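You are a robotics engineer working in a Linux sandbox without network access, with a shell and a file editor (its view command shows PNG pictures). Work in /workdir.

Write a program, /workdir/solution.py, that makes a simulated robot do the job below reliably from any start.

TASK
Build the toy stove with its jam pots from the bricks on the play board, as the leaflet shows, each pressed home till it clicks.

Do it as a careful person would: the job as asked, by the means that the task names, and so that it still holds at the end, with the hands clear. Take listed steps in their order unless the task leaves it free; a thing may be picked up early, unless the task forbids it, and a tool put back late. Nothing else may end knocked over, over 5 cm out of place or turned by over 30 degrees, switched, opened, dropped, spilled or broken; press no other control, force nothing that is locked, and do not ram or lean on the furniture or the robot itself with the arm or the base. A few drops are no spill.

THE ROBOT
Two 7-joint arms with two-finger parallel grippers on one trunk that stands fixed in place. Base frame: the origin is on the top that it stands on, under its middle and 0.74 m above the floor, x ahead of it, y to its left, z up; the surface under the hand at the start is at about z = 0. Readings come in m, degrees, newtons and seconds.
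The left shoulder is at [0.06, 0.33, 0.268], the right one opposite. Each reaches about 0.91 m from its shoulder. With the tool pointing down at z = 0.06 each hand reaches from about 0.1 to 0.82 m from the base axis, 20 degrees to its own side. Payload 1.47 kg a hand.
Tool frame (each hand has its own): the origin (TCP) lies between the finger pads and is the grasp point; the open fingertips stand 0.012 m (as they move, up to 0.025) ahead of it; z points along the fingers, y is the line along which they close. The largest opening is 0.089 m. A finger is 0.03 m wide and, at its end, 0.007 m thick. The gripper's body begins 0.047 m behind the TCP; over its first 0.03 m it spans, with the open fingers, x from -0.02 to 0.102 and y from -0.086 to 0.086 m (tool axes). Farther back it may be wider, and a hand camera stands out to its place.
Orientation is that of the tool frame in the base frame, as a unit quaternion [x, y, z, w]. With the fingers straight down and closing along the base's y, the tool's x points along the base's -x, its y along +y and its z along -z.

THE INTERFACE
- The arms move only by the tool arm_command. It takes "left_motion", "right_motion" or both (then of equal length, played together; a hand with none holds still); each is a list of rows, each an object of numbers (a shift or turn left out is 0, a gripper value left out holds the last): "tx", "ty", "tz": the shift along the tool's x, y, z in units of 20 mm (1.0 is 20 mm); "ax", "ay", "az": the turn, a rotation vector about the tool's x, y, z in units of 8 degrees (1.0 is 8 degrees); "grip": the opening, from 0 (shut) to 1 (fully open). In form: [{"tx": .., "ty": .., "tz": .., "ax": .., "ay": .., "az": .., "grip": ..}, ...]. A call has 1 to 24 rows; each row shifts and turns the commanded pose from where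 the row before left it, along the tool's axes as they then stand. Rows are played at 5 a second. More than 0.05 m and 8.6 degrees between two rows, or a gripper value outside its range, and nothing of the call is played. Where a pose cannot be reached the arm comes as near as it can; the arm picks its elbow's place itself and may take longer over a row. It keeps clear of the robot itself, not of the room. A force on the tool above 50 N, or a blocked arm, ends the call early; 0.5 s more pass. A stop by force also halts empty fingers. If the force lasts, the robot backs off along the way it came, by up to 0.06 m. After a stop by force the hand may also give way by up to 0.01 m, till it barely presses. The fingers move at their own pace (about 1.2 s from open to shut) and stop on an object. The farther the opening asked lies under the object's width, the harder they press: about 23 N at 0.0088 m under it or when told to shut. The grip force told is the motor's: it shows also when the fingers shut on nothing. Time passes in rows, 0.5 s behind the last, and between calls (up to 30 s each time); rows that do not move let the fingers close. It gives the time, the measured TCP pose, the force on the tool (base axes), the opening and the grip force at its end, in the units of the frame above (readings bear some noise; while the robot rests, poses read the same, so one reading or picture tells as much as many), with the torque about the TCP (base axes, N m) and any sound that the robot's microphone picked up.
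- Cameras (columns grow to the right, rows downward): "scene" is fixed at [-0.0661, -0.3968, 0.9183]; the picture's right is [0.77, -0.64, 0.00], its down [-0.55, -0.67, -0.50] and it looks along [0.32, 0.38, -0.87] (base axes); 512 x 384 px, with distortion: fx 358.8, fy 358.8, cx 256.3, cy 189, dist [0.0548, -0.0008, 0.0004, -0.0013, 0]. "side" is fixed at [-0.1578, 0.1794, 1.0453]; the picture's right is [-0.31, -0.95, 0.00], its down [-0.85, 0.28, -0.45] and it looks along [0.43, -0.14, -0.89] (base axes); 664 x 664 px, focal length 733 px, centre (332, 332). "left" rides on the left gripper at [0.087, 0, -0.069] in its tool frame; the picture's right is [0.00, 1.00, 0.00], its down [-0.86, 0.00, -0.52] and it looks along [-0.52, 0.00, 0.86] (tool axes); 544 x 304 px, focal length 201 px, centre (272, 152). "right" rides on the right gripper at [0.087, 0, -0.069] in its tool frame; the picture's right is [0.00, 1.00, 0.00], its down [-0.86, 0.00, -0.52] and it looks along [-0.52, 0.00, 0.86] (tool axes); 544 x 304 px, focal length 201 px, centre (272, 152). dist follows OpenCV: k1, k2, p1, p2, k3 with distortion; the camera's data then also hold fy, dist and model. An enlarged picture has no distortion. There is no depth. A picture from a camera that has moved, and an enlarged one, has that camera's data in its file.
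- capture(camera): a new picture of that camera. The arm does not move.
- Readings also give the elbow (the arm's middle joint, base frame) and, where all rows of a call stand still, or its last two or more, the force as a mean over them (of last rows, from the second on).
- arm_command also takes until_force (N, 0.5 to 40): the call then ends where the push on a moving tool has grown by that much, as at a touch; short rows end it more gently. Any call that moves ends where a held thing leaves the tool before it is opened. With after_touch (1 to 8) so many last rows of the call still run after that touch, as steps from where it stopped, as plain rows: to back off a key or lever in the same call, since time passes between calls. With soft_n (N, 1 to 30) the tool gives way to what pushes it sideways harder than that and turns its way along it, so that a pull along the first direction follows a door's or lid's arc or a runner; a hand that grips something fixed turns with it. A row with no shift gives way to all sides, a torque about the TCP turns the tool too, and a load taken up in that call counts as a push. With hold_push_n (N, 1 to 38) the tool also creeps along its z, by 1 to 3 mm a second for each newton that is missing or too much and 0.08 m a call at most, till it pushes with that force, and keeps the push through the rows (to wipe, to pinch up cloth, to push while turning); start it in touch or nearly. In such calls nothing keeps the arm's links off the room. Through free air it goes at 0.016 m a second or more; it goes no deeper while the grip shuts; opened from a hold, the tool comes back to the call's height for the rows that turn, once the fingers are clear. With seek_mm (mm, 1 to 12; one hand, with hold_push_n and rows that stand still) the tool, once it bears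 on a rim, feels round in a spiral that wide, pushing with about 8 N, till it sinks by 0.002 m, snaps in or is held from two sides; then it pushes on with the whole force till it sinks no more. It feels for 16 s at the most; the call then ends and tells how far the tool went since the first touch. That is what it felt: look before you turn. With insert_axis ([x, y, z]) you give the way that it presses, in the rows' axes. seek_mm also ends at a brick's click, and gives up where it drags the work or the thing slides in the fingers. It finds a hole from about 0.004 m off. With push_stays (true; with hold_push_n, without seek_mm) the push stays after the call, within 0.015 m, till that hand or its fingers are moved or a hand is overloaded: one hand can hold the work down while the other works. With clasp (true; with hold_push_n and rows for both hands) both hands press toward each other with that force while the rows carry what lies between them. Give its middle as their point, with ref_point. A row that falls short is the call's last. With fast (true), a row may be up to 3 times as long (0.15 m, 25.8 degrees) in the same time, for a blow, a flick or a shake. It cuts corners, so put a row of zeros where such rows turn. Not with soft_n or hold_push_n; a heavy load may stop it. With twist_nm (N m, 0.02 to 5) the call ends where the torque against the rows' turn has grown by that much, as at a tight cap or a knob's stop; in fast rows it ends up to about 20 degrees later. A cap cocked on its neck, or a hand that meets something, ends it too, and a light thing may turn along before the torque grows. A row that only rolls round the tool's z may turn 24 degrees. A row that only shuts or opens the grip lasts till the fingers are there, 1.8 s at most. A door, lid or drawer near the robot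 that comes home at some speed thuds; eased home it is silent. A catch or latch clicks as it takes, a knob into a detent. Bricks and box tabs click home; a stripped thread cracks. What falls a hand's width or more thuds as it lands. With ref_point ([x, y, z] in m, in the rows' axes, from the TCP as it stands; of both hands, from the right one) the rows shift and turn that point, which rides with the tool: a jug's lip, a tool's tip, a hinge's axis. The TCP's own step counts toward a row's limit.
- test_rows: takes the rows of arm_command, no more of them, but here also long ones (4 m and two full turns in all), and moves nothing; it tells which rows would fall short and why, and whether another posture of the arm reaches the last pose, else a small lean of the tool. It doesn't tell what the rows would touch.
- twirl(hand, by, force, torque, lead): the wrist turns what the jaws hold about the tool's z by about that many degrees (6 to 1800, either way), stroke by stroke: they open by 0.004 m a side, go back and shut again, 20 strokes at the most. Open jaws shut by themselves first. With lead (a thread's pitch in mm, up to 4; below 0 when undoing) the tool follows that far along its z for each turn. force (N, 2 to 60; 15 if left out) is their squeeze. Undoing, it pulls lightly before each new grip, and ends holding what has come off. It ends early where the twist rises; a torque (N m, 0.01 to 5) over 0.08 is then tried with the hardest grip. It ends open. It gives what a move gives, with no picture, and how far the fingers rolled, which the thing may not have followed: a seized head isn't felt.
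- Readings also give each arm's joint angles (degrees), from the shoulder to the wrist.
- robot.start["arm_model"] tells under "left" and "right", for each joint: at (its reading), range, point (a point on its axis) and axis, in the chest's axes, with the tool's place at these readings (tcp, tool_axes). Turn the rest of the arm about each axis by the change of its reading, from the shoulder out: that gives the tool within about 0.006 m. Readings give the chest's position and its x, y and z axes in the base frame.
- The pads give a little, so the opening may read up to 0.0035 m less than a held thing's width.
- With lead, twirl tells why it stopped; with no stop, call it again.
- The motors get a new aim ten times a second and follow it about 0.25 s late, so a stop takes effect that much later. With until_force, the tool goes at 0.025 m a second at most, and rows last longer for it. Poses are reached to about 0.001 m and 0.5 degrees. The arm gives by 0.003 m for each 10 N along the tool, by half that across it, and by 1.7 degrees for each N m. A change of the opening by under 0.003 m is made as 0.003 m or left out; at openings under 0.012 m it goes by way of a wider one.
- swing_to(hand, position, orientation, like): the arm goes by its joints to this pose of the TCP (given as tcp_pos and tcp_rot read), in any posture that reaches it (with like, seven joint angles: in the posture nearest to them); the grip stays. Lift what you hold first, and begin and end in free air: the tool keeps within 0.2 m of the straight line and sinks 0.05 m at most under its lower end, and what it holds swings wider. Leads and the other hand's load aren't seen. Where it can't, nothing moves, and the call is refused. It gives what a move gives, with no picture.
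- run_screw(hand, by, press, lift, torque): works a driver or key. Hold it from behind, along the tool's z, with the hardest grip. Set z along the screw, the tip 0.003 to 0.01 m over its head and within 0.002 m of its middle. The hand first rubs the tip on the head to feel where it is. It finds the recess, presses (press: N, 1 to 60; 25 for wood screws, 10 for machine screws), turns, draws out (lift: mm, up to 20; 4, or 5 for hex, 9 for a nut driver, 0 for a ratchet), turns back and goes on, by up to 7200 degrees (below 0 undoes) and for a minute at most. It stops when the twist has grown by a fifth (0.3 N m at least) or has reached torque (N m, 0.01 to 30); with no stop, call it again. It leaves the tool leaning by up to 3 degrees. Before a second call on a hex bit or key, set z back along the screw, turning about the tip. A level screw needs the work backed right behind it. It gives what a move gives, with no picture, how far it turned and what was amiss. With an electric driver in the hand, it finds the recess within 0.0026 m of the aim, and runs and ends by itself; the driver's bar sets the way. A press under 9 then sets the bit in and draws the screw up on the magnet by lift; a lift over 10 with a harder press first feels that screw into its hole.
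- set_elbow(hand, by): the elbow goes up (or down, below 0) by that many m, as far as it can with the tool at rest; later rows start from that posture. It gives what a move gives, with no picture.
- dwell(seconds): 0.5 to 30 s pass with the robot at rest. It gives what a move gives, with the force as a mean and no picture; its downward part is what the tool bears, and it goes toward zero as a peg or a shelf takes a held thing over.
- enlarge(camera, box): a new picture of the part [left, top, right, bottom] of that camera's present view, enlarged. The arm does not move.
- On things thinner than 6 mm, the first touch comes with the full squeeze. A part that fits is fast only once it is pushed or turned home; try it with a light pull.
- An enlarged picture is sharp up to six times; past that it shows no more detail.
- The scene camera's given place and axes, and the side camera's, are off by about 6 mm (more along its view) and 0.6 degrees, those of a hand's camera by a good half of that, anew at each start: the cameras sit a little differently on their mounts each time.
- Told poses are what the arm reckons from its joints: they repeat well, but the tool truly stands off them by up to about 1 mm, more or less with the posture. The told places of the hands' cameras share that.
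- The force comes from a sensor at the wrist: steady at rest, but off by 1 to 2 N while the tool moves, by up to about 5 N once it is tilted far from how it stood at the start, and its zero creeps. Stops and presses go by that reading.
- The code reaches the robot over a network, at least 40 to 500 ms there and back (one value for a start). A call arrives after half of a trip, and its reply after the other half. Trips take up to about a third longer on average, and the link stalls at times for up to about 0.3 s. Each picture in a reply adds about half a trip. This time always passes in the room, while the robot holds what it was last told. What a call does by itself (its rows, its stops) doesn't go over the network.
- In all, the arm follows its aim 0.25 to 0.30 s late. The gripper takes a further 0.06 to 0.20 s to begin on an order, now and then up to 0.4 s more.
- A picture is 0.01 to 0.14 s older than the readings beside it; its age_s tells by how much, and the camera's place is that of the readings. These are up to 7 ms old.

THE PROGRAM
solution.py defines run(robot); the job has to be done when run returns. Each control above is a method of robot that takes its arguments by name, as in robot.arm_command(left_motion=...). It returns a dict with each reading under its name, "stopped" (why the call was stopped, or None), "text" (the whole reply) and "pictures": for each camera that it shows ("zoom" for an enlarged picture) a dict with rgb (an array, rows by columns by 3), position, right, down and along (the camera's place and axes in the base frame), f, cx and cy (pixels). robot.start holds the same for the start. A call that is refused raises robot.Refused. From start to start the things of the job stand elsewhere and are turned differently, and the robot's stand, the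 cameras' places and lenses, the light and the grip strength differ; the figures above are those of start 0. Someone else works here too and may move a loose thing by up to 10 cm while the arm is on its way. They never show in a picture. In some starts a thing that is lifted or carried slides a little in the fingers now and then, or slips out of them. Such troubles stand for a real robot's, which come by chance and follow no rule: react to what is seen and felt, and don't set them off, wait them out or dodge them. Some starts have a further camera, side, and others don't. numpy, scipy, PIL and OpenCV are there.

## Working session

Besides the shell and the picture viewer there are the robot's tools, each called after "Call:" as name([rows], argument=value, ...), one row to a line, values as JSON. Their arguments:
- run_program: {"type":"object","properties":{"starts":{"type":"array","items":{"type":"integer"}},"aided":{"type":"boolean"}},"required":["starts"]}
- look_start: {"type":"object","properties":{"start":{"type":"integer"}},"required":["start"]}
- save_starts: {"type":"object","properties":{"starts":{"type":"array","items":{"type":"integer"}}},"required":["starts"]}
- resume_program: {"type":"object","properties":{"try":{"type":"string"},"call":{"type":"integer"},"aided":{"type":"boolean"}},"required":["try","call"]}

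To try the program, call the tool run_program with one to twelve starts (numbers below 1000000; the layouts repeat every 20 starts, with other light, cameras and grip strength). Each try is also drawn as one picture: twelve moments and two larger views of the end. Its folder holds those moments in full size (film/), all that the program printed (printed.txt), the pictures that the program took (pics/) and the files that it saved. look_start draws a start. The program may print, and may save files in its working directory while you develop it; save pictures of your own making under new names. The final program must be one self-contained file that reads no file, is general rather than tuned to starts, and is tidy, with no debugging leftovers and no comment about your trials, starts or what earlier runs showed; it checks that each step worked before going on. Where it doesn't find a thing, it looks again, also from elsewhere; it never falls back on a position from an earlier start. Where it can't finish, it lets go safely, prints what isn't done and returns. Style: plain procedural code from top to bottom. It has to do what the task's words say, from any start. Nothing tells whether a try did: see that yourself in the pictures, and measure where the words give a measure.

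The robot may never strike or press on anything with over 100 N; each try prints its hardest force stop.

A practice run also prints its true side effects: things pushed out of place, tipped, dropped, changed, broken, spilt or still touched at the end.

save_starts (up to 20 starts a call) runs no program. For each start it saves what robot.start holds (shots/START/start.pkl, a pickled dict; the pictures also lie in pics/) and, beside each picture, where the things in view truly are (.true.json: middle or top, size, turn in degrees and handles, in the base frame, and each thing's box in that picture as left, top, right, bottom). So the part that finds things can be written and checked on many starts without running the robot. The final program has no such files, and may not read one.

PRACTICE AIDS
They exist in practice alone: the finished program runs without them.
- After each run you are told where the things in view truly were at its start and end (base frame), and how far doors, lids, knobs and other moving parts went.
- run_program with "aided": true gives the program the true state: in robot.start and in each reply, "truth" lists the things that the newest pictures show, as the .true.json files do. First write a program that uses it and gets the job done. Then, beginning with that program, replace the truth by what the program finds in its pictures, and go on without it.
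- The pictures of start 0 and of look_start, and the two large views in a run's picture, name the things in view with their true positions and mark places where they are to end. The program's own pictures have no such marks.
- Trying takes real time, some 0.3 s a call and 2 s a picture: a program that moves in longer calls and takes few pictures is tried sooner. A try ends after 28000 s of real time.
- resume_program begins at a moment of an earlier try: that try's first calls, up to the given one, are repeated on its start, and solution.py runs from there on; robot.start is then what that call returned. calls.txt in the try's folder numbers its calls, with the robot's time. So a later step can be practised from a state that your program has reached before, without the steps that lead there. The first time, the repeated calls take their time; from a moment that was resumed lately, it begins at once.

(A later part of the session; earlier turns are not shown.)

```bash
cd /workdir; cat src/a_model.py src/b_fit.py src/c_room.py
```

```text
"""Build the toy stove with its jam pots from the loose bricks around the play board."""
from functools import lru_cache
from itertools import product

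import cv2
import numpy as np
from scipy import ndimage
from scipy.optimize import least_squares
from scipy.spatial.transform import Rotation

# ---------------------------------------------------------------- the bricks and the leaflet

PITCH, TALL, FLAT = 0.016, 0.0192, 0.0064
STUD_R, HOLE_R, STUD_H, PLAY, SEAM = 0.00464, 0.0029, 0.00425, 0.00025, 0.0004
WALL, TUBE_R, PIN_R = 0.0024, (0.0048, 0.0065), (0.003,)
BOARD = 0.006

# shape: studs along its x, studs along its y, height of the body, round or not
SHAPES = {
    "base plate": (8, 6, FLAT, False),
    "2x3 brick": (3, 2, TALL, False),
    "3x3 plate": (3, 3, FLAT, False),
    "1x6 brick": (6, 1, TALL, False),
    "1x2 brick": (2, 1, TALL, False),
    "round brick": (2, 2, TALL, True),
    "round plate": (2, 2, FLAT, True),
    "small round brick": (1, 1, TALL, True),
}

# The leaflet's steps: colour, shape, first column from the left, first row from the front,
# height above the base plate's top, and the turn of the brick's long side against the plate's.
HOB = 2 * TALL + FLAT
STEPS = (
    ("black", "2x3 brick", 3, 1, 0, 90),
    ("white", "2x3 brick", 1, 1, 0, 90),
    ("white", "2x3 brick", 5, 1, 0, 90),
    ("orange", "2x3 brick", 3, 1, TALL, 90),
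    ("white", "2x3 brick", 1, 1, TALL, 90),
    ("white", "2x3 brick", 5, 1, TALL, 90),
    ("grey", "3x3 plate", 1, 1, 2 * TALL, 0),
    ("grey", "3x3 plate", 4, 1, 2 * TALL, 0),
    ("white", "1x6 brick", 1, 3, HOB, 0),
    ("purple", "round brick", 1, 1, HOB, 0),
    ("blue", "round brick", 5, 1, HOB, 0),
    ("red", "round plate", 1, 1, HOB + TALL, 0),
    ("blue", "round brick", 5, 1, HOB + TALL, 0),
    ("yellow", "1x2 brick", 3, 3, HOB + TALL, 0),
    ("black", "round plate", 5, 1, HOB + 2 * TALL, 0),
    ("red", "small round brick", 7, 0, 0, 0),
)

# ---------------------------------------------------------------- poses, as 4 x 4 matrices


def pose(position=(0, 0, 0), turn=(0, 0, 0)):
    """The pose with this position and this rotation vector (radians)."""
    T = np.eye(4)
    T[:3, :3] = cv2.Rodrigues(np.array(turn, float))[0]
    T[:3, 3] = position
    return T


def spin(axis, degrees):
    return pose(turn=np.eye(3)["xyz".index(axis)] * np.radians(degrees))


def above(T, height):
    return pose((0, 0, height)) @ T


def inverse(T):
    out = np.eye(4)
    out[:3, :3] = T[:3, :3].T
    out[:3, 3] = -T[:3, :3].T @ T[:3, 3]
    return out


def apply(T, points):
    return np.asarray(points) @ T[:3, :3].T + T[:3, 3]


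def turn_of(T):
    return Rotation.from_matrix(T[:3, :3]).as_rotvec()


def norm(v):
    return np.linalg.norm(v, axis=-1)


def wrap(degrees, period=360):
    return (degrees + period / 2) % period - period / 2


def heading(v):
    return np.degrees(np.arctan2(v[1], v[0]))


def tilt_of(T):
    return np.degrees(np.arccos(np.clip(T[2, 2], -1, 1)))


# ---------------------------------------------------------------- edge models
# A solid is (pose of its middle, half sizes, round or not). A brick's origin is the middle of its foot.


def half_size(shape):
    nx, ny, height, _ = SHAPES[shape]
    return np.array([nx * PITCH / 2 - PLAY, ny * PITCH / 2 - PLAY, height / 2])


def seat_of(step):
    """Where a step's brick belongs, in the base plate's axes."""
    _, shape, column, row, height, turn = step
    wide, deep = SHAPES[shape][1::-1] if turn else SHAPES[shape][:2]
    return pose(((column + wide / 2 - 4) * PITCH, (row + deep / 2 - 3) * PITCH, FLAT + height)) @ spin("z", turn)


def symmetry(shape):
    """The least turn, in degrees, that leaves a brick as it was."""
    nx, ny = SHAPES[shape][:2]
    return 180 if nx != ny else 90 if nx > 1 else 15


def middle_of(shape, T):
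    return apply(T, (0, 0, SHAPES[shape][2] / 2))


def stud_places(shape):
    nx, ny, height, _ = SHAPES[shape]
    return [np.array([(i - (nx - 1) / 2) * PITCH, (j - (ny - 1) / 2) * PITCH, height])
            for i in range(nx) for j in range(ny)]


def body_solid(shape, T):
    half = half_size(shape)
    return T @ pose((0, 0, half[2])), half, SHAPES[shape][3]


def solids_of(shape, T):
    stud = np.array([STUD_R, STUD_R, STUD_H / 2])
    return [body_solid(shape, T)] + [(T @ pose(p + (0, 0, STUD_H / 2)), stud, True) for p in stud_places(shape)]


def in_solids(points, solids):
    """Which points lie within any of these solids."""
    out = np.zeros(len(points), bool)
    for T, half, is_round in solids:
        local = np.abs(apply(inverse(T), points)) / half
        out |= (local < 1).all(1) & ((norm(local[:, :2]) < 1) | (not is_round))
    return out


def line_samples(a, b, step):
    a, b = np.array(a, float), np.array(b, float)
    count = max(2, int(norm(b - a) / step))
    points = a + (b - a) * ((np.arange(count) + 0.5) / count)[:, None]
    return np.hstack([points, np.tile((b - a) / norm(b - a), (count, 1))])


def circle_samples(centre, radius, step):
    count = max(12, 4 * int(np.pi * radius / step / 2))
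    angle = (np.arange(count) + 0.5) * 2 * np.pi / count
    c, s, zero = np.cos(angle), np.sin(angle), np.zeros(count)
    return np.hstack([np.asarray(centre) + radius * np.stack([c, s, zero], 1), np.stack([-s, c, zero], 1)])


def edges_of(shape, eye, step):
    """Rows of (point, direction) on a brick's edges as seen from eye, all in the brick's axes."""
    a, b, _ = half_size(shape)
    nx, ny, height, is_round = SHAPES[shape]
    foot = SEAM if eye[2] > 0 else 0

    def corners(inset, z):
        return [(x * (a - inset), y * (b - inset), z) for x, y in ((1, 1), (-1, 1), (-1, -1), (1, -1))]

    def ring(inset, z):
        if is_round:
            return [circle_samples((0, 0, z), a - inset, step)]
        return [line_samples(p, q, step) for p, q in zip(corners(inset, z), np.roll(corners(inset, z), 1, 0))]

    rows, uprights = ring(0, height) + ring(0, foot), corners(0, foot)
    if is_round:
        angles = np.arctan2(eye[1], eye[0]) + np.array([-1, 1]) * np.arccos(a / max(norm(eye[:2]), a))
        uprights = [(a * np.cos(angle), a * np.sin(angle), foot) for angle in angles if norm(eye[:2]) > 1.05 * a]
    rows += [line_samples(p, (*p[:2], height), step) for p in uprights]
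    for p in stud_places(shape):
        top = p + (0, 0, STUD_H)
        rows += [circle_samples(top, STUD_R, step), circle_samples(top, HOLE_R, step), circle_samples(p, STUD_R, step)]
    if eye[2] < 0:
        rows += ring(WALL, 0)
        for i, j in product(range(nx - 1), range(max(ny - 1, 1))):
            centre = ((i + 1 - nx / 2) * PITCH, (j + 1 - ny / 2) * PITCH * (ny > 1), 0)
            rows += [circle_samples(centre, radius, step) for radius in (TUBE_R if ny > 1 else PIN_R)]
    return np.vstack(rows)


def hidden(points, eye, solids, skin=0.00015):
    """Which points cannot be seen from eye."""
    out = np.zeros(len(points), bool)
    for T, half, is_round in solids:
        start = (points - T[:3, 3]) @ T[:3, :3]
        way = (eye - points) @ T[:3, :3] + 1e-12
        half = half - skin
        t1, t2 = (-half - start) / way, (half - start) / way
        enter, leave = np.minimum(t1, t2), np.maximum(t1, t2)
        if is_round:
            a = way[:, 0] ** 2 + way[:, 1] ** 2
            b = start[:, 0] * way[:, 0] + start[:, 1] * way[:, 1]
            root = np.sqrt(np.maximum(b * b - a * (start[:, 0] ** 2 + start[:, 1] ** 2 - half[0] ** 2), 0))
            enter[:, 0], leave[:, 0] = (-b - root) / a, (-b + root) / a
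        out |= np.maximum(enter.max(1), 0) < np.minimum(leave.min(1), 1)
    return out


def visible_edges(parts, T, eye, blockers, step):
    """The edge samples, in the model's axes, that show when a model of (shape, pose) parts stands at T."""
    eye = apply(inverse(T), eye)
    rows, solids = [], [(inverse(T) @ B, half, is_round) for B, half, is_round in blockers]
    for shape, P in parts:
        own = edges_of(shape, apply(inverse(P), eye), step)
        rows.append(np.hstack([apply(P, own[:, :3]), own[:, 3:] @ P[:3, :3].T]))
        solids += solids_of(shape, P)
    rows = np.vstack(rows)
    for solid in sorted(solids, key=lambda solid: -solid[1].prod()):
        rows = rows[~hidden(rows[:, :3], eye, [solid])]
    return rows


# ---------------------------------------------------------------- fitting models to pictures


def camera_pose(picture):
    T = np.eye(4)
    T[:3, :3] = Rotation.from_matrix(np.array([picture[k] for k in ("right", "down", "along")]).T).as_matrix()
    T[:3, 3] = picture["position"]
    return T


def gradients(image):
    smooth = cv2.GaussianBlur(image, (0, 0), 0.9)
    return cv2.Scharr(smooth, cv2.CV_32F, 1, 0) / 32, cv2.Scharr(smooth, cv2.CV_32F, 0, 1) / 32


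def make_view(picture, correction=np.eye(4)):
    """A picture with its camera's corrected pose, its field of edge directions, its gradients in linear light
    (which place an edge truly) and its tone: warmth, greenness and light."""
    told = camera_pose(picture)
    rgb = np.asarray(picture["rgb"], np.float32)
    gx, gy = gradients(np.sqrt(rgb + 6))
    xx, yy, xy = (gx * gx).sum(2), (gy * gy).sum(2), (gx * gy).sum(2)
    grain = float(np.sqrt(np.percentile(xx + yy, 35))) + 0.004
    scale = (xx + yy) * 0.5 + 0.5 * cv2.GaussianBlur(xx + yy, (0, 0), 2.0) + (2.5 * grain) ** 2
    red, green, blue = np.log(cv2.GaussianBlur(rgb, (0, 0), 1.2) + 4).transpose(2, 0, 1)
    return {"T": told @ correction, "told": told, "f": picture["f"], "size": np.array(rgb.shape[1::-1]),
            "centre": np.array([picture["cx"], picture["cy"]]) - 0.5,
            "rgb": rgb,  #D
            "field": np.dstack([(xx - yy) / scale, 2 * xy / scale]), "gradients": gradients(((rgb + 6) / 100) ** 2.2),
            "clearness": (xx + yy) / (xx + yy + (3 * grain) ** 2), "strength": (xx + yy) ** 0.25,
            "tone": np.dstack([red - blue, green - (red + blue) / 2, green])}


def project(view, points):
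    q = apply(inverse(view["T"]), points)
    return view["f"] * q[..., :2] / np.maximum(q[..., 2:], 1e-3) + view["centre"]


def in_picture(view, pixels, border=0):
    return ((pixels > border) & (pixels < view["size"] - 1 - border)).all(-1)


def on_level(view, pixels, z):
    """Where the rays through these pixels come down to height z."""
    flat = (np.asarray(pixels, float) - view["centre"]) / view["f"]
    rays = np.concatenate([flat, np.ones(flat.shape[:-1] + (1,))], -1) @ view["T"][:3, :3].T
    return view["T"][:3, 3] + rays * (z - view["T"][2, 3]) / np.minimum(rays[..., 2:], -1e-3)


def pixel_size(view, point):
    return max(apply(inverse(view["T"]), point)[2], 0.04) / view["f"]


def sample(image, pixels):
    pixels = np.asarray(pixels, np.float32)
    return cv2.remap(image, pixels[..., 0], pixels[..., 1], cv2.INTER_LINEAR, borderMode=cv2.BORDER_CONSTANT)


def project_edges(view, rows, T):
    """Pixels of the edge samples and the edges' normals in the picture."""
    pixels = project(view, apply(T, rows[:, :3]))
    along = project(view, apply(T, rows[:, :3] + 1e-4 * rows[:, 3:6])) - pixels
    along /= norm(along)[:, None] + 1e-12
    return pixels, np.stack([-along[:, 1], along[:, 0]], 1)


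def slide_search(view, rows, T, reach):
    """The best match of the edges when shifted by up to reach (m) across the view: its score and pose."""
    if len(rows) < 8:
        return 0.0, T
    pixels, normals = project_edges(view, rows, T)
    middle = apply(T, rows[:, :3].mean(0))
    size = pixel_size(view, middle)
    keep = in_picture(view, pixels, -reach / size)
    if keep.sum() < 8:
        return 0.0, T
    cells, (nx, ny) = np.round(pixels[keep]).astype(int), normals[keep].T
    low, span = cells.min(0), int(reach / size) + 1
    width, height = cells.max(0) - low + 1
    template = np.zeros((height, width, 2), np.float32)
    np.add.at(template, (cells[:, 1] - low[1], cells[:, 0] - low[0]), np.stack([nx * nx - ny * ny, 2 * nx * ny], 1))
    shift = np.array([[1, 0, span - low[0]], [0, 1, span - low[1]]], float)
    window = cv2.warpAffine(view["field"], shift, (width + 2 * span, height + 2 * span), flags=cv2.INTER_NEAREST)
    scores = cv2.GaussianBlur(cv2.matchTemplate(window, template, cv2.TM_CCORR), (0, 0), max(0.7, 0.0003 / size))
    _, best, _, place = cv2.minMaxLoc(scores)
    moved = on_level(view, project(view, middle) + np.array(place) - span, middle[2])
    return best / keep.sum(), pose(moved - middle) @ T


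def edge_offsets(view, pixels, normals, reach):
    """How far along its normal the picture's edge lies from each sample, and how clear that edge is (0 to 1)."""
    steps = np.arange(-np.ceil(2 * reach) - 1, np.ceil(2 * reach) + 2) / 2
    spots = pixels[:, None] + steps[None, :, None] * normals[:, None]
    gx, gy = (sample(gradient, spots) for gradient in view["gradients"])
    nx, ny = normals[:, None, :1], normals[:, None, 1:]
    across, along = norm(gx * nx + gy * ny), norm(gy * nx - gx * ny)
    before, here, after = across[:, :-2], across[:, 1:-1], across[:, 2:]
    peaks = (here >= before) & (here > after) & (here > 1.5 * along[:, 1:-1])
    merit = peaks * sample(view["strength"], spots[:, 1:-1]) * np.exp(-(steps[1:-1] / reach) ** 2)
    pick = np.arange(len(pixels)), merit.argmax(1)
    bend = np.minimum(before[pick] - 2 * here[pick] + after[pick], -1e-12)
    offsets = steps[1:-1][pick[1]] + np.clip(0.25 * (before[pick] - after[pick]) / bend, -0.5, 0.5)
    clear = sample(view["clearness"], spots[:, 1:-1])[pick]
    return offsets, clear * peaks[pick] * in_picture(view, pixels, 3)


def refine(views, parts, T, blockers=(), prior=None, reach=0.0012):
    """Fit a model's pose to the edges in the views. prior is (pose, spread of shift and turn in the model's axes).
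    Gives the pose and the share of the model's edges that the pictures bear out."""
    anchor, spread = prior or (T, (0.02, 0.02, 0.02, 0.5, 0.5, 0.5))
    stiff = 1 / np.array(spread) ** 2
    for stage in (1.0, 0.6, 0.35):
        models = []
        for view in views:
            size = pixel_size(view, T[:3, 3])
            step = float(np.clip(3 * size, 0.0008, 0.002))
            models.append((view, visible_edges(parts, T, view["T"][:3, 3], blockers, step), size))
        for _ in range(4):
            off = inverse(T) @ anchor
            A, b = np.diag(stiff), stiff * np.concatenate([off[:3, 3], turn_of(off)])
            good, count = 0.0, 1e-9
            for view, rows, size in models:
                if len(rows) == 0:
                    continue
                window = max(stage * reach / size, 1.5)
                pixels, normals = project_edges(view, rows, T)
                offsets, clear = edge_offsets(view, pixels, normals, window)
                M = inverse(view["T"]) @ T
                q = apply(M, rows[:, :3])
                pull = np.column_stack([normals, -(normals * q[:, :2]).sum(1) / q[:, 2]]) * view["f"] / q[:, 2:]
                pull = pull @ M[:3, :3]
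                J = np.hstack([pull, np.cross(rows[:, :3], pull)])
                weight = clear / (1 + (2.5 * offsets / window) ** 2) * (size / 0.0006) ** 2
                A += J.T @ (weight[:, None] * J)
                b += J.T @ (weight * offsets)
                good += (clear * (np.abs(offsets) < max(1.0, 0.0004 / size))).sum()
                count += in_picture(view, pixels, 3).sum()
            change = np.linalg.solve(A, b)
            T = T @ pose(change[:3], change[3:])
    return T, good / count


# ---------------------------------------------------------------- the gripper and the room round it

HANDS = {"left": 1, "right": -1}
OPENING = 0.0889
FINGER = ((0.0, 0.018, 0.007), (0.018, 0.039, 0.0115), (0.039, 0.053, 0.017), (0.053, 0.08, 0.041))
FINGER_HALF = 0.015
HOUSING = (((-0.021, 0, -0.08), (0.0315, 0.05, -0.045)), ((-0.045, 0, -0.295), (0.045, 0.045, -0.077)),
           ((-0.06, 0, -0.13), (-0.035, 0.025, -0.078)), ((0.04, 0, -0.13), (0.112, 0.02, -0.074)),
           ((0.072, 0, -0.08), (0.101, 0.02, -0.062)))
LEAFLET_LEAN = 0.3
CELL = 0.004
CORNER = np.array([-0.05, -0.9])
CELLS = CORNER + CELL * np.dstack(np.mgrid[:225, :470])


def tip_reach(width):
    """How far the fingertips stand ahead of the TCP at this opening."""
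    return np.sqrt(0.055 ** 2 - (width / 2 - 0.009) ** 2) - 0.03


def gripper_boxes(closed, opened):
    """Low and high corners, in the tool's axes, of what the gripper's +y half sweeps between two openings."""
    tip = tip_reach(closed)
    fingers = [((-FINGER_HALF, closed / 2, tip - end), (FINGER_HALF, opened / 2 + thick, tip - begin))
               for begin, end, thick in FINGER]
    return np.array(fingers + list(HOUSING))


def finger_solids(tool, width):
    boxes = gripper_boxes(width, width)[:len(FINGER)]
    return [(tool @ pose((low + high) / 2 * (1, side, 1)), (high - low) / 2 + 0.0006, False)
            for low, high in boxes for side in (1, -1)]


@lru_cache
def surface_points(shape):
    """Points all over a brick, 2 to 3 mm apart."""
    points = []
    for T, half, is_round in solids_of(shape, np.eye(4)):
        lattice = np.stack(np.meshgrid(*[np.linspace(-1, 1, int(2 * h / 0.0028) + 2) for h in half]), -1).reshape(-1, 3)
        lattice = lattice[np.abs(lattice).max(1) == 1]
        if is_round:
            lattice[:, :2] /= np.maximum(norm(lattice[:, :2]), 1)[:, None]
        points.append(apply(T, lattice * half))
    return np.vstack(points)


def built_parts(job):
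    return [(shape, job["plate"] @ seat) for shape, seat in job["model"]]


def model_top(job):
    return max(T[2, 3] + SHAPES[shape][2] for shape, T in built_parts(job)) + STUD_H


def over_plate(job, places):
    return (np.abs((places - job["plate"][:2, 3]) @ job["plate"][:2, :2]) < half_size("base plate")[:2]).all(-1)


def model_solids(job):
    return [body_solid(shape, T) for shape, T in built_parts(job)]


def share_hidden(job, shape, T, eye):
    """How much of a brick the model hides from eye."""
    return hidden(apply(T, visible_edges([(shape, np.eye(4))], T, eye, (), 0.003)[:, :3]), eye, model_solids(job)).mean()


def all_parts(job, skip=()):
    return built_parts(job) + [(brick["shape"], brick["T"]) for brick in job["loose"]
                               if not any(brick is other for other in skip)]


def obstacle_points(job, near, skip=()):
    """Points on the model and on the loose bricks near a place."""
    return np.vstack([np.zeros((0, 3))] + [apply(T, surface_points(shape)) for shape, T in all_parts(job, skip)
                                           if norm(T[:2, 3] - near[:2]) < 0.2])


def cell_value(grid, points):
    index = np.round((np.asarray(points)[..., :2] - CORNER) / CELL).astype(int)
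    return grid[np.clip(index[..., 0], 0, grid.shape[0] - 1), np.clip(index[..., 1], 0, grid.shape[1] - 1)]


def gap_to_points(tool, boxes, points):
    x, y, z = tool[:3, :3].T @ (points - tool[:3, 3]).T
    y, gap = np.abs(y), 0.02
    for low, high in boxes:
        near = (z > low[2] - gap) & (z < high[2] + gap) & (y > low[1] - gap) & (y < high[1] + gap)
        local = np.column_stack([x[near], y[near], z[near]])
        gap = norm(np.maximum(np.maximum(low - local, local - high), 0)).min(initial=gap)
    return gap


def points_on(tool, boxes, layers):
    shares = np.stack(np.meshgrid((0, 0.5, 1), (0, 0.5, 1), np.linspace(0, 1, layers)), -1).reshape(-1, 3)
    points = (boxes[:, None, 0] + shares * (boxes[:, None, 1] - boxes[:, None, 0])).reshape(-1, 3)
    return apply(tool, np.vstack([points, points * (1, -1, 1)]))


def lowest_of(tool, boxes):
    return points_on(tool, boxes, 2)[:, 2].min()


def gap_to_tall_things(job, tool, boxes):
    """What stands behind the board is the leaflet, which leans back."""
    points = points_on(tool, boxes, 5)
    points[:, 0] -= LEAFLET_LEAN * points[:, 2] * (points[:, 0] > job["centre"][0] + 0.15)
    return cell_value(job["room"], points).min()


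def gap_to_floor(job, tool, boxes):
    points = points_on(tool, boxes[:1], 2)
    return (points[:, 2] - cell_value(job["floor"], points)).min()


def robot_solids(job, extra, height=0.29):
    """The arms' feet and the camera post."""
    discs = [(job["shoulder"][hand], 0.06) for hand in HANDS] + [((0, 0), 0.05), ((0.045, 0), 0.025)]
    return [(pose((*centre, height / 2 - 0.005)), np.array([radius + extra, radius + extra, height / 2 + 0.005]), True)
            for centre, radius in discs]


def disc(radius):
    size = 2 * int(round(radius)) + 1
    return cv2.getStructuringElement(cv2.MORPH_ELLIPSE, (size, size))


def footprints(job):
    """The cells under the model and under the loose bricks."""
    mask = np.zeros(CELLS.shape[:2], np.uint8)
    for shape, T in all_parts(job):
        outline = np.int32(np.round((apply(T, surface_points(shape))[:, :2] - CORNER) / CELL))[:, ::-1]
        cv2.fillConvexPoly(mask, cv2.convexHull(np.ascontiguousarray(outline)), 1)
    return mask > 0


def update_room(job):
    """Work out the floor's height, the distance to the nearest tall thing and how far the table goes on beside each
    shoulder from all that was seen so far. Each cell is judged by the views that look down on it most steeply.
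    Things at the sides may have a rim that overhangs."""
    labels, count = ndimage.label(cv2.morphologyEx(np.uint8(job["board"]), cv2.MORPH_OPEN, disc(2)))
    board = np.zeros(labels.shape, np.uint8)
    if count:
        largest = labels == 1 + np.bincount(labels.ravel())[1:].argmax()
        cv2.fillConvexPoly(board, cv2.convexHull(cv2.findNonZero(np.uint8(largest))), 1)
    job["floor"] = BOARD * cv2.dilate(board, disc(1))
    covered = np.uint8((job["slant of bare"] > job["slant of seen"] + 0.25) & ~footprints(job) & (board == 0))
    core = cv2.morphologyEx(covered, cv2.MORPH_OPEN, disc(0.034 / CELL))
    tall = (cv2.dilate(core, disc(0.016 / CELL)) & cv2.morphologyEx(covered, cv2.MORPH_OPEN, disc(0.01 / CELL))) > 0
    tall = cv2.dilate(np.uint8(tall), np.ones((1, 9), np.uint8)) > 0
    tall |= (cv2.dilate(np.uint8(tall), np.ones((5, 1), np.uint8)) > 0) & (CELLS[..., 0] < job["centre"][0] + 0.15)
    for T, half, _ in robot_solids(job, 0):
        tall |= norm(CELLS - T[:2, 3]) < half[0]
    job["room"] = ndimage.distance_transform_edt(~tall) * CELL
    table = CELLS[0, (job["slant of bare"] < np.inf).sum(0) > 30, 1]
    job["side room"] = {hand: (side * (table - job["shoulder"][hand][1])).max(initial=0.2) for hand, side in HANDS.items()}
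```

```bash
cd /workdir; cat src/d_arm.py src/e_look.py
```

```text
# ---------------------------------------------------------------- moving the arms

UPPER_ARM, FOREARM, WRIST_OFFSET, WRIST = 0.298, 0.351, 0.076, 0.247
LONGEST = UPPER_ARM + FOREARM - 0.01
ELBOW_BULK = 0.135
INNER = 0.245
SPARE = 0.015
LOOKOUT = 0.25
PARKED = 0.34
ROW_KEYS = ("tx", "ty", "tz", "ax", "ay", "az")


def tool_pose(job, hand):
    return pose(job["read"][hand + "_tcp_pos"], Rotation.from_quat(job["read"][hand + "_tcp_rot"]).as_rotvec())


def width_of(job, hand):
    return job["read"][hand + "_gripper_width"]


def downward(position, yaw, lean=(0, 0, 0)):
    """The tool pointing down, its camera looking along the heading yaw, then leant by a rotation vector."""
    return pose(position, lean) @ spin("z", yaw) @ spin("y", 180)


def yaw_and_lean(tool):
    axis = np.cross((0, 0, -1), tool[:3, 2])
    lean = axis * np.arccos(np.clip(-tool[2, 2], -1, 1)) / (norm(axis) + 1e-12)
    return heading(-(pose(turn=-lean) @ tool)[:3, 0]), lean


def wrist_offset(job, hand, tool):
    return (tool[:3, 3] - WRIST * tool[:3, 2])[:2] - job["shoulder"][hand]


def wrist_roll(job, hand, tool):
    """About where the last joint stands for this pose: from 0 at one of its stops to 360 at the other."""
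    return (yaw_and_lean(tool)[0] - heading(wrist_offset(job, hand, tool))) % 360


def wrist_and_elbow(job, hand, tool):
    """Where the wrist's middle and, at its highest, the elbow stand from the shoulder."""
    axis = tool[:3, 2]
    wrist = tool[:3, 3] - WRIST * axis - (*job["shoulder"][hand], job["shoulder height"])
    inward = (0, 0, UPPER_ARM) - wrist
    inward -= (inward @ axis) * axis
    wrist += WRIST_OFFSET * inward / (norm(inward) + 1e-9)
    span = norm(wrist)
    bend = np.arccos(np.clip((UPPER_ARM ** 2 + span ** 2 - FOREARM ** 2) / (2 * UPPER_ARM * span), -1, 1))
    rise = np.arcsin(wrist[2] / span) + bend
    return wrist, UPPER_ARM * np.array([*(np.cos(rise) * wrist[:2] / norm(wrist[:2])), np.sin(rise)])


def elbow_room(job, hand, tool, lag=20):
    """How far the elbow stays from the table's end, where a wall may stand, if it lags by so many degrees."""
    elbow = wrist_and_elbow(job, hand, tool)[1]
    angle = max(abs(wrap(heading(elbow) - 90 * HANDS[hand])) - lag, 0)
    return job["side room"][hand] - ELBOW_BULK - norm(elbow[:2]) * np.cos(np.radians(angle))


def strain(job, hand, tool, spare=0):
    """How awkward a pose is for the arm; infinite where it is out of reach or something is in the arm's way."""
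    shoulder, offset = job["shoulder"][hand], wrist_offset(job, hand, tool)
    radius, roll = norm(offset), abs(wrist_roll(job, hand, tool) - 180)
    from_post = norm(shoulder + offset * np.clip(-shoulder @ offset / (radius ** 2 + 1e-9), 0, 1))
    if radius < 0.195 + spare or roll > 158 or from_post < 0.105:
        return np.inf
    lifted = raised(tool, 0.16)
    spans = [norm(wrist_and_elbow(job, hand, T)[0]) for T in (tool, lifted)]
    if min(spans) < 0.14 + spare or max(spans) > LONGEST - spare or elbow_room(job, hand, lifted) < spare:
        return np.inf
    return 40 * max(0.25 - radius, 0) + 3 * max(radius - 0.42, 0) + max(roll - 115, 0) / 25 + 30 * max(0.16 - from_post, 0)


def row_between(a, b):
    step = inverse(a) @ b
    return dict(zip(ROW_KEYS, [*map(float, step[:3, 3] / 0.02), *map(float, np.degrees(turn_of(step)) / 8)]))


def subdivide(poses, step, degrees=8.3):
    """The same way in steps no longer than these."""
    out = [poses[0]]
    for a, b in zip(poses, poses[1:]):
        shift, turn = b[:3, 3] - a[:3, 3], turn_of(inverse(a) @ b)
        count = int(max(norm(shift) / step, np.degrees(norm(turn)) / degrees)) + 1
        out += [pose(shift * k / count) @ a @ pose(turn=turn * k / count) for k in range(1, count + 1)]
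    return out


def listen(job, reply):
    """Keep count of the bricks that are home: each clicks as it goes home, and pops if it comes loose again."""
    for line in reply["text"].splitlines():
        if line.startswith("heard:"):
            job["clicks"] += line.count("click") - line.count("pop")
            if "left_tcp_pos" not in reply or "pictures" in reply and "zoom" in reply["pictures"]: log(job, "heard elsewhere", line)  #D
    return reply


def command(job, hand, rows, **options):
    job["read"] = listen(job, job["robot"].arm_command(**{hand + "_motion": rows}, **options))
    trace(job, hand, len(rows), options)  #D
    return job["read"]["stopped"] is None


def move(job, hand, poses, step=0.048, width=None, **options):
    """Take the tool through these poses and let it settle; false if something stopped it."""
    poses = subdivide([tool_pose(job, hand)] + poses, step)
    rows = [row_between(a, b) for a, b in zip(poses, poses[1:])] + [{}]
    if width is not None:
        rows[0]["grip"] = min(width / OPENING, 1.0)
    return all(command(job, hand, rows[k:k + 24], **options) for k in range(0, len(rows), 24))


def set_width(job, hand, width):
    command(job, hand, [{"grip": min(width / OPENING, 1.0)}])


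def arrived(job, hand, goal):
    off = inverse(goal) @ tool_pose(job, hand)
    return norm(off[:3, 3]) < 0.008 and norm(turn_of(off)) < np.radians(4)


def reachable(job, hand, poses):
    poses = [tool_pose(job, hand)] + poses
    rows = [row_between(a, b) for a, b in zip(poses, poses[1:])]
    try:
        text = listen(job, job["robot"].test_rows(**{hand + "_motion": rows}))["text"]
    except job["robot"].Refused:
        return False
    if "fall short" in text: log(job, "  test_rows:", re.sub(r"(, \d+)+", "..", text)[:200])  #D
    return "fall short" not in text


def pushed_out(job, hand, position):
    """The position moved away from the shoulder till there is room for the hand and the elbow."""
    offset = position[:2] - job["shoulder"][hand]
    for radius in max(INNER, norm(offset)) + np.arange(20) * 0.01:
        position = np.array([*(job["shoulder"][hand] + offset * radius / norm(offset)), position[2]])
        if radius > 0.4 or elbow_room(job, hand, downward(position, 0)) > 0.025:
            return position


def crossing(job, hand, start, goal):
    """Poses from start to goal that keep off the shoulder and never roll the wrist past its stops."""
    joint = 180 + job["roll sense"][hand] * job["read"][hand + "_joint angles"][6]
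    rolls = joint + wrap(wrist_roll(job, hand, start) - joint), wrist_roll(job, hand, goal)
    leans = yaw_and_lean(start)[1], yaw_and_lean(goal)[1]
    count = int(max(norm(goal[:3, 3] - start[:3, 3]) / 0.07, abs(rolls[1] - rolls[0]) / 32,
                    norm(leans[1] - leans[0]) / 0.3)) + 1
    poses = []
    for share in np.arange(1, count) / count:
        position = pushed_out(job, hand, start[:3, 3] + share * (goal[:3, 3] - start[:3, 3]))
        lean = leans[0] + share * (leans[1] - leans[0])
        bearing = heading(wrist_offset(job, hand, downward(position, 0, lean)))
        poses.append(downward(position, bearing + rolls[0] + share * (rolls[1] - rolls[0]), lean))
    return poses + [goal]


def other_hand(hand):
    return "left" if hand == "right" else "right"


def gap_to_other_arm(job, hand, tool):
    other = other_hand(hand)
    wrist, palm = apply(tool_pose(job, other), [(0, 0, -WRIST), (0, 0, -0.07)])
    shoulder, elbow = np.array([*job["shoulder"][other], job["shoulder height"]]), np.array(job["read"][other + "_elbow"])
    points, gaps = points_on(tool, gripper_boxes(OPENING, OPENING), 5), []
    for a, b, radius in ((shoulder, elbow, 0.07), (elbow, wrist, 0.065), (wrist, palm, 0.1)):
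        share = np.clip((points - a) @ (b - a) / norm(b - a) ** 2, 0, 1)
        gaps.append(norm(points - a - share[:, None] * (b - a)).min() - radius)
    return min(gaps)


def clear_of_other_arm(job, hand, poses):
    gaps = [gap_to_other_arm(job, hand, tool) for tool in subdivide(poses, 0.03, 20)]
    if min(gaps) < 0.04: log(job, "  other arm gap %.0f" % (1000 * min(gaps)))  #D
    return min(gaps) > min(0.015, gaps[0] - 0.005)


def lift_elbow(job, hand):
    """Left to itself, the elbow swings out and down as the arm moves about."""
    highest = wrist_and_elbow(job, hand, tool_pose(job, hand))[1] + (*job["shoulder"][hand], job["shoulder height"])
    log(job, "    elbow", np.round(job["read"][hand + "_elbow"], 3), "off %.3f" % norm(highest - job["read"][hand + "_elbow"]), "room %.3f" % (job["side room"][hand] + 0.33 - 0.115 - HANDS[hand] * job["read"][hand + "_elbow"][1]))  #D
    if norm(highest - job["read"][hand + "_elbow"]) > 0.04:
        job["read"] = listen(job, job["robot"].set_elbow(hand=hand, by=0.2))
        log(job, "    lifted", np.round(job["read"][hand + "_elbow"], 3), "off %.3f" % norm(highest - job["read"][hand + "_elbow"]), np.round(job["read"][hand + "_joint angles"]))  #D


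def follow(job, hand, way, width):
    """Go along a way through the open air: pose by pose where the elbow could swing into something."""
    begin = 0
    for end in range(1, len(way) + 1):
        if end == len(way) or elbow_room(job, hand, way[end], 90) < 0.05:
            if not move(job, hand, way[begin:end], width=width):
                return False
            lift_elbow(job, hand)
            begin = end
    return arrived(job, hand, way[-1])


def sweep(job, hand, goal, width=None):
    """Go to a pose in the open air above the board."""
    start = tool_pose(job, hand)
    poses = crossing(job, hand, start, goal)
    return clear_of_other_arm(job, hand, [start] + poses) and reachable(job, hand, poses) and follow(job, hand, poses, width)


def raised(tool, height):
    """The pose drawn back along the tool, or straight up if it leans far, till it is that high."""
    way = -tool[:3, 2] if tool[2, 2] < -0.9 else np.array([0, 0, 1]) - 0.5 * tool[:3, 2]
    return pose(way / way[2] * max(height - tool[2, 3], 0)) @ tool


def in_the_open(job, hand, tool):
    """The nearest pose at which the hand can turn freely."""
    radius = norm(CELLS - job["shoulder"][hand])
    cells = CELLS[(job["room"] > 0.125) & (radius > INNER) & (radius < 0.66) & (job["slant of seen"] < 1.3)]
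    shift = cells[norm(cells - tool[:2, 3]).argmin()] - tool[:2, 3] if len(cells) else np.zeros(2)
    return pose((*shift, 0)) @ tool if norm(shift) > CELL else tool


def way_is_clear(job, hand, poses, boxes, load):
    """Whether the arm, the gripper and its load (a hold, or None) touch nothing on this way."""
    if min(elbow_room(job, hand, tool) for tool in poses) < min(elbow_room(job, hand, poses[0]), 0) - 0.015:
        return False
    if not clear_of_other_arm(job, hand, poses):
        return False
    poses = subdivide(poses, 0.015, 10)
    allowed = min(0.012, *(gap_to_tall_things(job, poses[k], boxes) - CELL for k in (0, -1)))
    if any(gap_to_tall_things(job, tool, boxes) < allowed for tool in poses):
        return False
    bricks = np.vstack([apply(T, surface_points(shape)) for shape, T in all_parts(job)])[::5]
    if load:
        points = apply(load["H"], surface_points(load["shape"]))
        reach = np.abs(points[:, 1]).max()
        boxes = np.vstack([boxes, [[(points[:, 0].min(), 0, points[:, 2].min()),
                                    (points[:, 0].max(), reach, points[:, 2].max())]]])
    allowed = min(0.012, *(gap_to_points(poses[k], boxes, bricks) - 0.001 for k in (0, -1)))
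    return all(gap_to_points(tool, boxes, bricks) >= allowed for tool in poses)


def plan_way(job, hand, goal, width, load=None, beyond=()):
    """A clear way that the arm can go: up, out into the open, across, in and down. None if there is none.
    The poses beyond the goal must be within reach, too."""
    start, boxes = tool_pose(job, hand), gripper_boxes(min(width, width_of(job, hand)), max(width, width_of(job, hand)))
    tests = 0
    for height in np.linspace(max(0.09, model_top(job) + 0.045), 0.22, 4):
        up, over = raised(start, height), raised(goal, height)
        out, back = in_the_open(job, hand, up), in_the_open(job, hand, over)
        choices = [[up] + crossing(job, hand, up, over), [up, out] + crossing(job, hand, out, back) + [over]]
        for way in choices:
            way = way + [goal]
            way = [b for a, b in zip([start] + way, way) if not np.allclose(a, b, atol=1e-5)] or [goal]
            if tests < 3 and way_is_clear(job, hand, [start] + way, boxes, load):
                tests += 1
                if reachable(job, hand, way + list(beyond)):
                    return way
    return None


def travel(job, hand, goal, width=None, load=None, beyond=()):
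    way = plan_way(job, hand, goal, width or width_of(job, hand), load, beyond)
    if way is None: log(job, "  no way to", fmt(goal))  #D
    return way is not None and follow(job, hand, way, width)


def parking_pose(job, hand, y):
    position = pushed_out(job, hand, np.array([0.3, y, LOOKOUT]))
    return downward(position, heading(position[:2] - job["shoulder"][hand]) + 180)


def park(job, hand):
    goal = job["parking"].get(hand)
    if goal is not None and norm(goal[:3, 3] - tool_pose(job, hand)[:3, 3]) > 0.04:
        travel(job, hand, goal)


def take_turn(job, hand):
    """Get the other hand out of this one's way."""
    park(job, other_hand(hand))
    job["busy"] = hand


# ---------------------------------------------------------------- looking

UNSURE_HEIGHTS = np.arange(-5, 6) * 0.003


def look(job, hand, point=None, span=None):
    """A view from a hand's camera: all of it, or enlarged to a height of span (m) round a point."""
    if point is None:
        picture = listen(job, job["robot"].capture(camera=hand))["pictures"][hand]
    else:
        lens = dict(job["lens"][hand], T=tool_pose(job, hand) @ job["mount"][hand] @ job["correction"][hand])
        half = lens["size"] / 2 * np.clip(span / pixel_size(lens, point) / lens["size"][1], 1 / 6, 1)
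        middle = np.clip(project(lens, point), half, lens["size"] - half)
        box = [float(v) for v in (*(middle - half), *(middle + half))]
        picture = listen(job, job["robot"].enlarge(camera=hand, box=box))["pictures"]["zoom"]
    view = make_view(picture, job["correction"][hand])
    view["fingers"] = finger_solids(tool_pose(job, hand), width_of(job, hand))
    view["hand"] = hand
    keep(job, view)  #D
    return view


def pixel_grid(view):
    return np.dstack(np.meshgrid(*map(np.arange, view["size"])))


def silhouette(view, solids):
    mask = np.zeros(view["size"][::-1], np.uint8)
    angles = np.arange(24) * np.pi / 12
    for T, half, is_round in solids:
        ring = np.column_stack([np.cos(angles), np.sin(angles)]) if is_round else [(1, 1), (1, -1), (-1, 1), (-1, -1)]
        points = apply(T, np.array([(x, y, z) for x, y in ring for z in (-1, 1)]) * half)
        if (apply(inverse(view["T"]), points)[:, 2] > 0.005).all():
            cv2.fillConvexPoly(mask, cv2.convexHull(np.int32(np.round(project(view, points)))), 1)
    return mask


def learn_tones(job, view):
    """The board's tone, from round the base plate, and the table's, for this camera."""
    places = on_level(view, pixel_grid(view), BOARD)
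    outside = (np.abs(apply(inverse(job["plate"]), places)[..., :2]) - half_size("base plate")[:2]).max(-1)
    board = np.median(view["tone"][(outside > 0.015) & (outside < 0.07) & (places[..., 0] > job["plate"][0, 3])], 0)
    warm = (view["tone"][..., 0] > board[0] + 0.5) & (view["tone"][..., 2] > board[2] - 0.7) & (outside < 0.35)
    job["tones"][view["hand"]] = board, np.median(view["tone"][warm], 0) if warm.any() else board + (0.7, 0.03, 0)


def bare_ground(job, view):
    """The pixels that show the board, and those that show the board or, beyond it, the table. Shade is warmer."""
    board, table = job["tones"][view["hand"]]
    warmth, greenness, light = (view["tone"] - board).transpose(2, 0, 1)
    warmth = warmth / (table[0] - board[0])
    plain = (np.abs(greenness - np.clip(warmth, 0, 1) * (table[1] - board[1])) < 0.075) & (light > -1.15)
    on_board = plain & (warmth > -0.2) & (warmth < 0.2 + 0.28 * np.clip(-light, 0, 0.6))
    on_table = plain & (warmth > 0.72) & (warmth < 1.4)
    on_table &= cell_value(cv2.erode(job["floor"], disc(0.02 / CELL)), on_level(view, pixel_grid(view), BOARD)) == 0
    seam = cv2.dilate(np.uint8(on_board), disc(3)) & cv2.dilate(np.uint8(on_table), disc(3))
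    return on_board, cv2.medianBlur(np.uint8(on_board | on_table | (plain & (seam > 0))), 3) > 0


def search(view, parts, guesses, reach, blockers=()):
    """The poses that the guesses slide to, with their weight of evidence, the best first."""
    found = []
    for T in guesses:
        rows = visible_edges(parts, T, view["T"][:3, 3], blockers, 0.0012)
        score, T = slide_search(view, rows, T, reach)
        found.append(((score - 0.2) * np.sqrt(len(rows)), T))
    return sorted(found, key=lambda entry: -entry[0])


def outline_error(job, view, T, blockers):
    """The share of the base plate's area by which its green disagrees with this pose, glare aside."""
    inside = silhouette(view, [body_solid("base plate", T)])
    covered = silhouette(view, [body_solid(shape, T @ seat) for shape, seat in job["model"][1:]] + list(blockers))
    near = silhouette(view, [(T, half_size("base plate") + (0.03, 0.03, 0), False)])
    margin = disc(0.004 / pixel_size(view, T[:3, 3]))
    counted = (near > 0) & (cv2.dilate(covered, margin) == 0)
    within, beyond = counted & (cv2.erode(inside, margin) > 0), counted & (cv2.dilate(inside, margin) == 0)
    if not within.any() or not beyond.any():
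        return 1.0
    warmth, greenness, light = (view["tone"] - np.percentile(view["tone"][beyond], 35, axis=0)).transpose(2, 0, 1)
    pale = (greenness < 0.03) & (light < np.percentile(light[beyond], 80) + 0.05)
    return (pale[within].sum() + ((greenness > 0.2) & (warmth < 0.7))[beyond].sum()) / within.sum()


def nearer_and_farther(view, T, heights):
    """The pose moved along the line of sight by each of these heights."""
    way = view["T"][:3, 3] - T[:3, 3]
    return [pose(way / way[2] * height) @ T for height in heights]


def fit_plate(job, view, guess, reach, turns=(0,), heights=(0,), blockers=()):
    """The pose of the base plate, with all that is built on it, near a guess; None if it isn't there.
    The studs give the grid, and the outline helps to tell which of its places is the right one."""
    model, blockers = job["model"], view["fingers"] + list(blockers)
    T = search(view, model, [guess @ spin("z", turn) for turn in turns], reach, blockers)[0][1]
    T = search(view, model, nearer_and_farther(view, T, heights), 0.006, blockers)[0][1]
    places, fits = [T], []
    if outline_error(job, view, T, blockers) > 0.03:
        quarter = -90 * np.sign(wrap(heading(T[:3, 0]) - heading(guess[:3, 0])))
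        others = [T @ pose((i * PITCH, j * PITCH, 0)) @ spin("z", turn) for turn in sorted({0, quarter}, key=abs)
                  for i in (0, -1, 1, -2, 2) for j in (0, -1, 1, -2, 2)][1:]
        places += sorted(others, key=lambda place: outline_error(job, view, place, blockers))[:2]
    for T in places:
        if len(turns) > 1 or norm(T[:3, 3] - guess[:3, 3]) > 0.003:
            T = search(view, model, [T @ spin("z", turn) for turn in (-3, -1.5, 0, 1.5, 3)], 0.005, blockers)[0][1]
        T, quality = refine([view], model, T, blockers, (T, (0.01, 0.01, 0.004, 0.02, 0.02, 0.1)))
        error, unmoved = outline_error(job, view, T, blockers), norm(T[:3, 3] - guess[:3, 3]) < 0.004
        fits.append((quality - error + 0.05 * unmoved, error < 0.15 or (unmoved and len(turns) == 1), T))
        log(job, "  plate", fmt(T), "q %.2f outline %.3f" % (quality, error))  #D
    merit, in_outline, T = max(fits, key=lambda fit: fit[0])
    return T if merit > 0.48 and in_outline else None


def spot_plate(job, hand):
    """Look for the base plate anywhere in this hand's view."""
    wide = look(job, hand)
    greenness = wide["tone"][..., 1]
    mask = np.uint8(greenness > np.median(greenness) + 0.11) & (1 - silhouette(wide, wide["fingers"]))
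    labels, count = ndimage.label(cv2.dilate(cv2.morphologyEx(mask, cv2.MORPH_OPEN, disc(1)), disc(3)))
    patches = []
    for label in range(1, count + 1):
        pixels = np.argwhere((labels == label) & (mask > 0))[:, ::-1]
        middle, sides, _ = cv2.minAreaRect(np.float32(on_level(wide, pixels, BOARD + FLAT)[:, :2]))
        patches.append((abs(max(sides) - 8 * PITCH) + abs(min(sides) - 6 * PITCH), middle))
    for misfit, middle in sorted(patches)[:3]:
        if misfit < 0.09 and norm(middle) < 0.7:
            guess = pose((*middle, BOARD)) @ spin("z", heading(job["plate"][:3, 0]))
            view = look(job, hand, guess[:3, 3] + (0, 0, 0.02), 0.2)
            T = fit_plate(job, view, guess, 0.035, range(-45, 46, 3), UNSURE_HEIGHTS, held_solids(job, hand))
            if T is not None:
                job["plate"] = level_pose(T, BOARD)
                if hand not in job["tones"]:
                    learn_tones(job, wide)
                    map_view(job, wide)
                    update_room(job)
                return True
    return False


def held_solids(job, hand):
    hold = job["held"].get(hand)
    return solids_of(hold["shape"], tool_pose(job, hand) @ hold["H"]) if hold else []


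def find_plate(job, hand):
    """Bring the base plate's pose up to date. It is loose: if it has been moved, look for it from higher up."""
    view = look(job, hand, job["plate"][:3, 3] + (0, 0, 0.02), 0.16)
    T = fit_plate(job, view, job["plate"], 0.012, blockers=held_solids(job, hand))
    if T is not None:
        job["plate"] = level_pose(T, BOARD)
        return True
    for shift, roll in ((0, 180), (0.04, 100), (0.04, 260), (0.12, 180)):
        place = pushed_out(job, hand, np.array([*job["plate"][:2, 3] + (shift, 0), LOOKOUT]))
        tool = downward(place, heading(place[:2] - job["shoulder"][hand]) + roll)
        if travel(job, hand, tool, load=job["held"].get(hand)) and spot_plate(job, hand):
            return True
    return False


def level_pose(T, z):
    return pose((*T[:2, 3], z)) @ spin("z", heading(T[:3, 0]))


def calibrate(job, hand):
    """Find how the hand's camera really sits, from views of the base plate at several turns of the wrist."""
    sightings, plate = [], job["plate"]
    bearing = heading(plate[:2, 3] - job["shoulder"][hand])
    rolls = (290, 220, 140, 70) if wrist_roll(job, hand, tool_pose(job, hand)) > 180 else (70, 140, 220, 290)
    for roll, height in zip(rolls, (0.17, 0.12, 0.12, 0.17)):
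        position = (downward((*plate[:2, 3], height), bearing + roll) @ pose((-0.02, 0, 0)))[:3, 3]
        if sweep(job, hand, downward(pushed_out(job, hand, position), bearing + roll)):
            view = look(job, hand, plate[:3, 3], 0.16)
            T = fit_plate(job, view, plate, 0.015, heights=UNSURE_HEIGHTS)
            if T is not None:
                sightings.append((view["told"], inverse(view["T"]) @ T))
    corners = half_size("base plate") * [(1, 1, 2), (1, -1, 2), (-1, 1, 2), (-1, -1, 2)]

    def errors(x):
        truth = apply(pose((x[6], x[7], 0)) @ plate @ spin("z", x[8]), corners)
        misses = [apply(told @ pose(x[:3], x[3:6]) @ seen, corners) - truth for told, seen in sightings]
        return np.concatenate([np.ravel(misses), 0.05 * x[:3], 0.03 * x[3:6]])

    if len(sightings) < 3:
        return False
    x = least_squares(errors, np.zeros(9), x_scale=[0.001] * 3 + [0.01] * 3 + [0.001, 0.001, 1]).x
    log(job, "calibration", hand, fmt(pose(x[:3], x[3:6])), "worst %.2f" % (1000 * np.abs(errors(x)[:-6]).max()))  #D
    if np.abs(errors(x)[:-6]).max() > 0.002:
        return False
    job["correction"][hand] = pose(x[:3], x[3:6])
    job["plate"] = pose((x[6], x[7], 0)) @ plate @ spin("z", x[8])
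    return True


def map_view(job, view):
    """Enter what a whole view shows of the table into the map. Gives the pixels that show bare ground, the cells in
    sight and those of them that are bare."""
    eye, (on_board, bare) = view["T"][:3, 3], bare_ground(job, view)
    labels, _ = ndimage.label(bare)
    bare &= np.bincount(labels.ravel())[labels] > 600
    points = np.dstack([CELLS, np.full(CELLS.shape[:2], BOARD / 2)])
    pixels, slant = project(view, points), norm(CELLS - eye[:2]) / eye[2]
    seen = in_picture(view, pixels, 1) & (slant < 2.2)
    seen &= sample(cv2.dilate(silhouette(view, view["fingers"]), disc(5)), pixels) == 0
    seen[seen] = ~hidden(points[seen], eye, robot_solids(job, 0.006))
    job["slant of seen"] = np.where(seen, np.minimum(job["slant of seen"], slant), job["slant of seen"])
    free = seen & (sample(np.float32(bare), pixels) > 0.5)
    job["slant of bare"] = np.where(free, np.minimum(job["slant of bare"], slant), job["slant of bare"])
    job["board"] |= seen & (slant < 1.2) & (sample(np.float32(on_board & bare), pixels) > 0.5)
    return bare, seen, free
```

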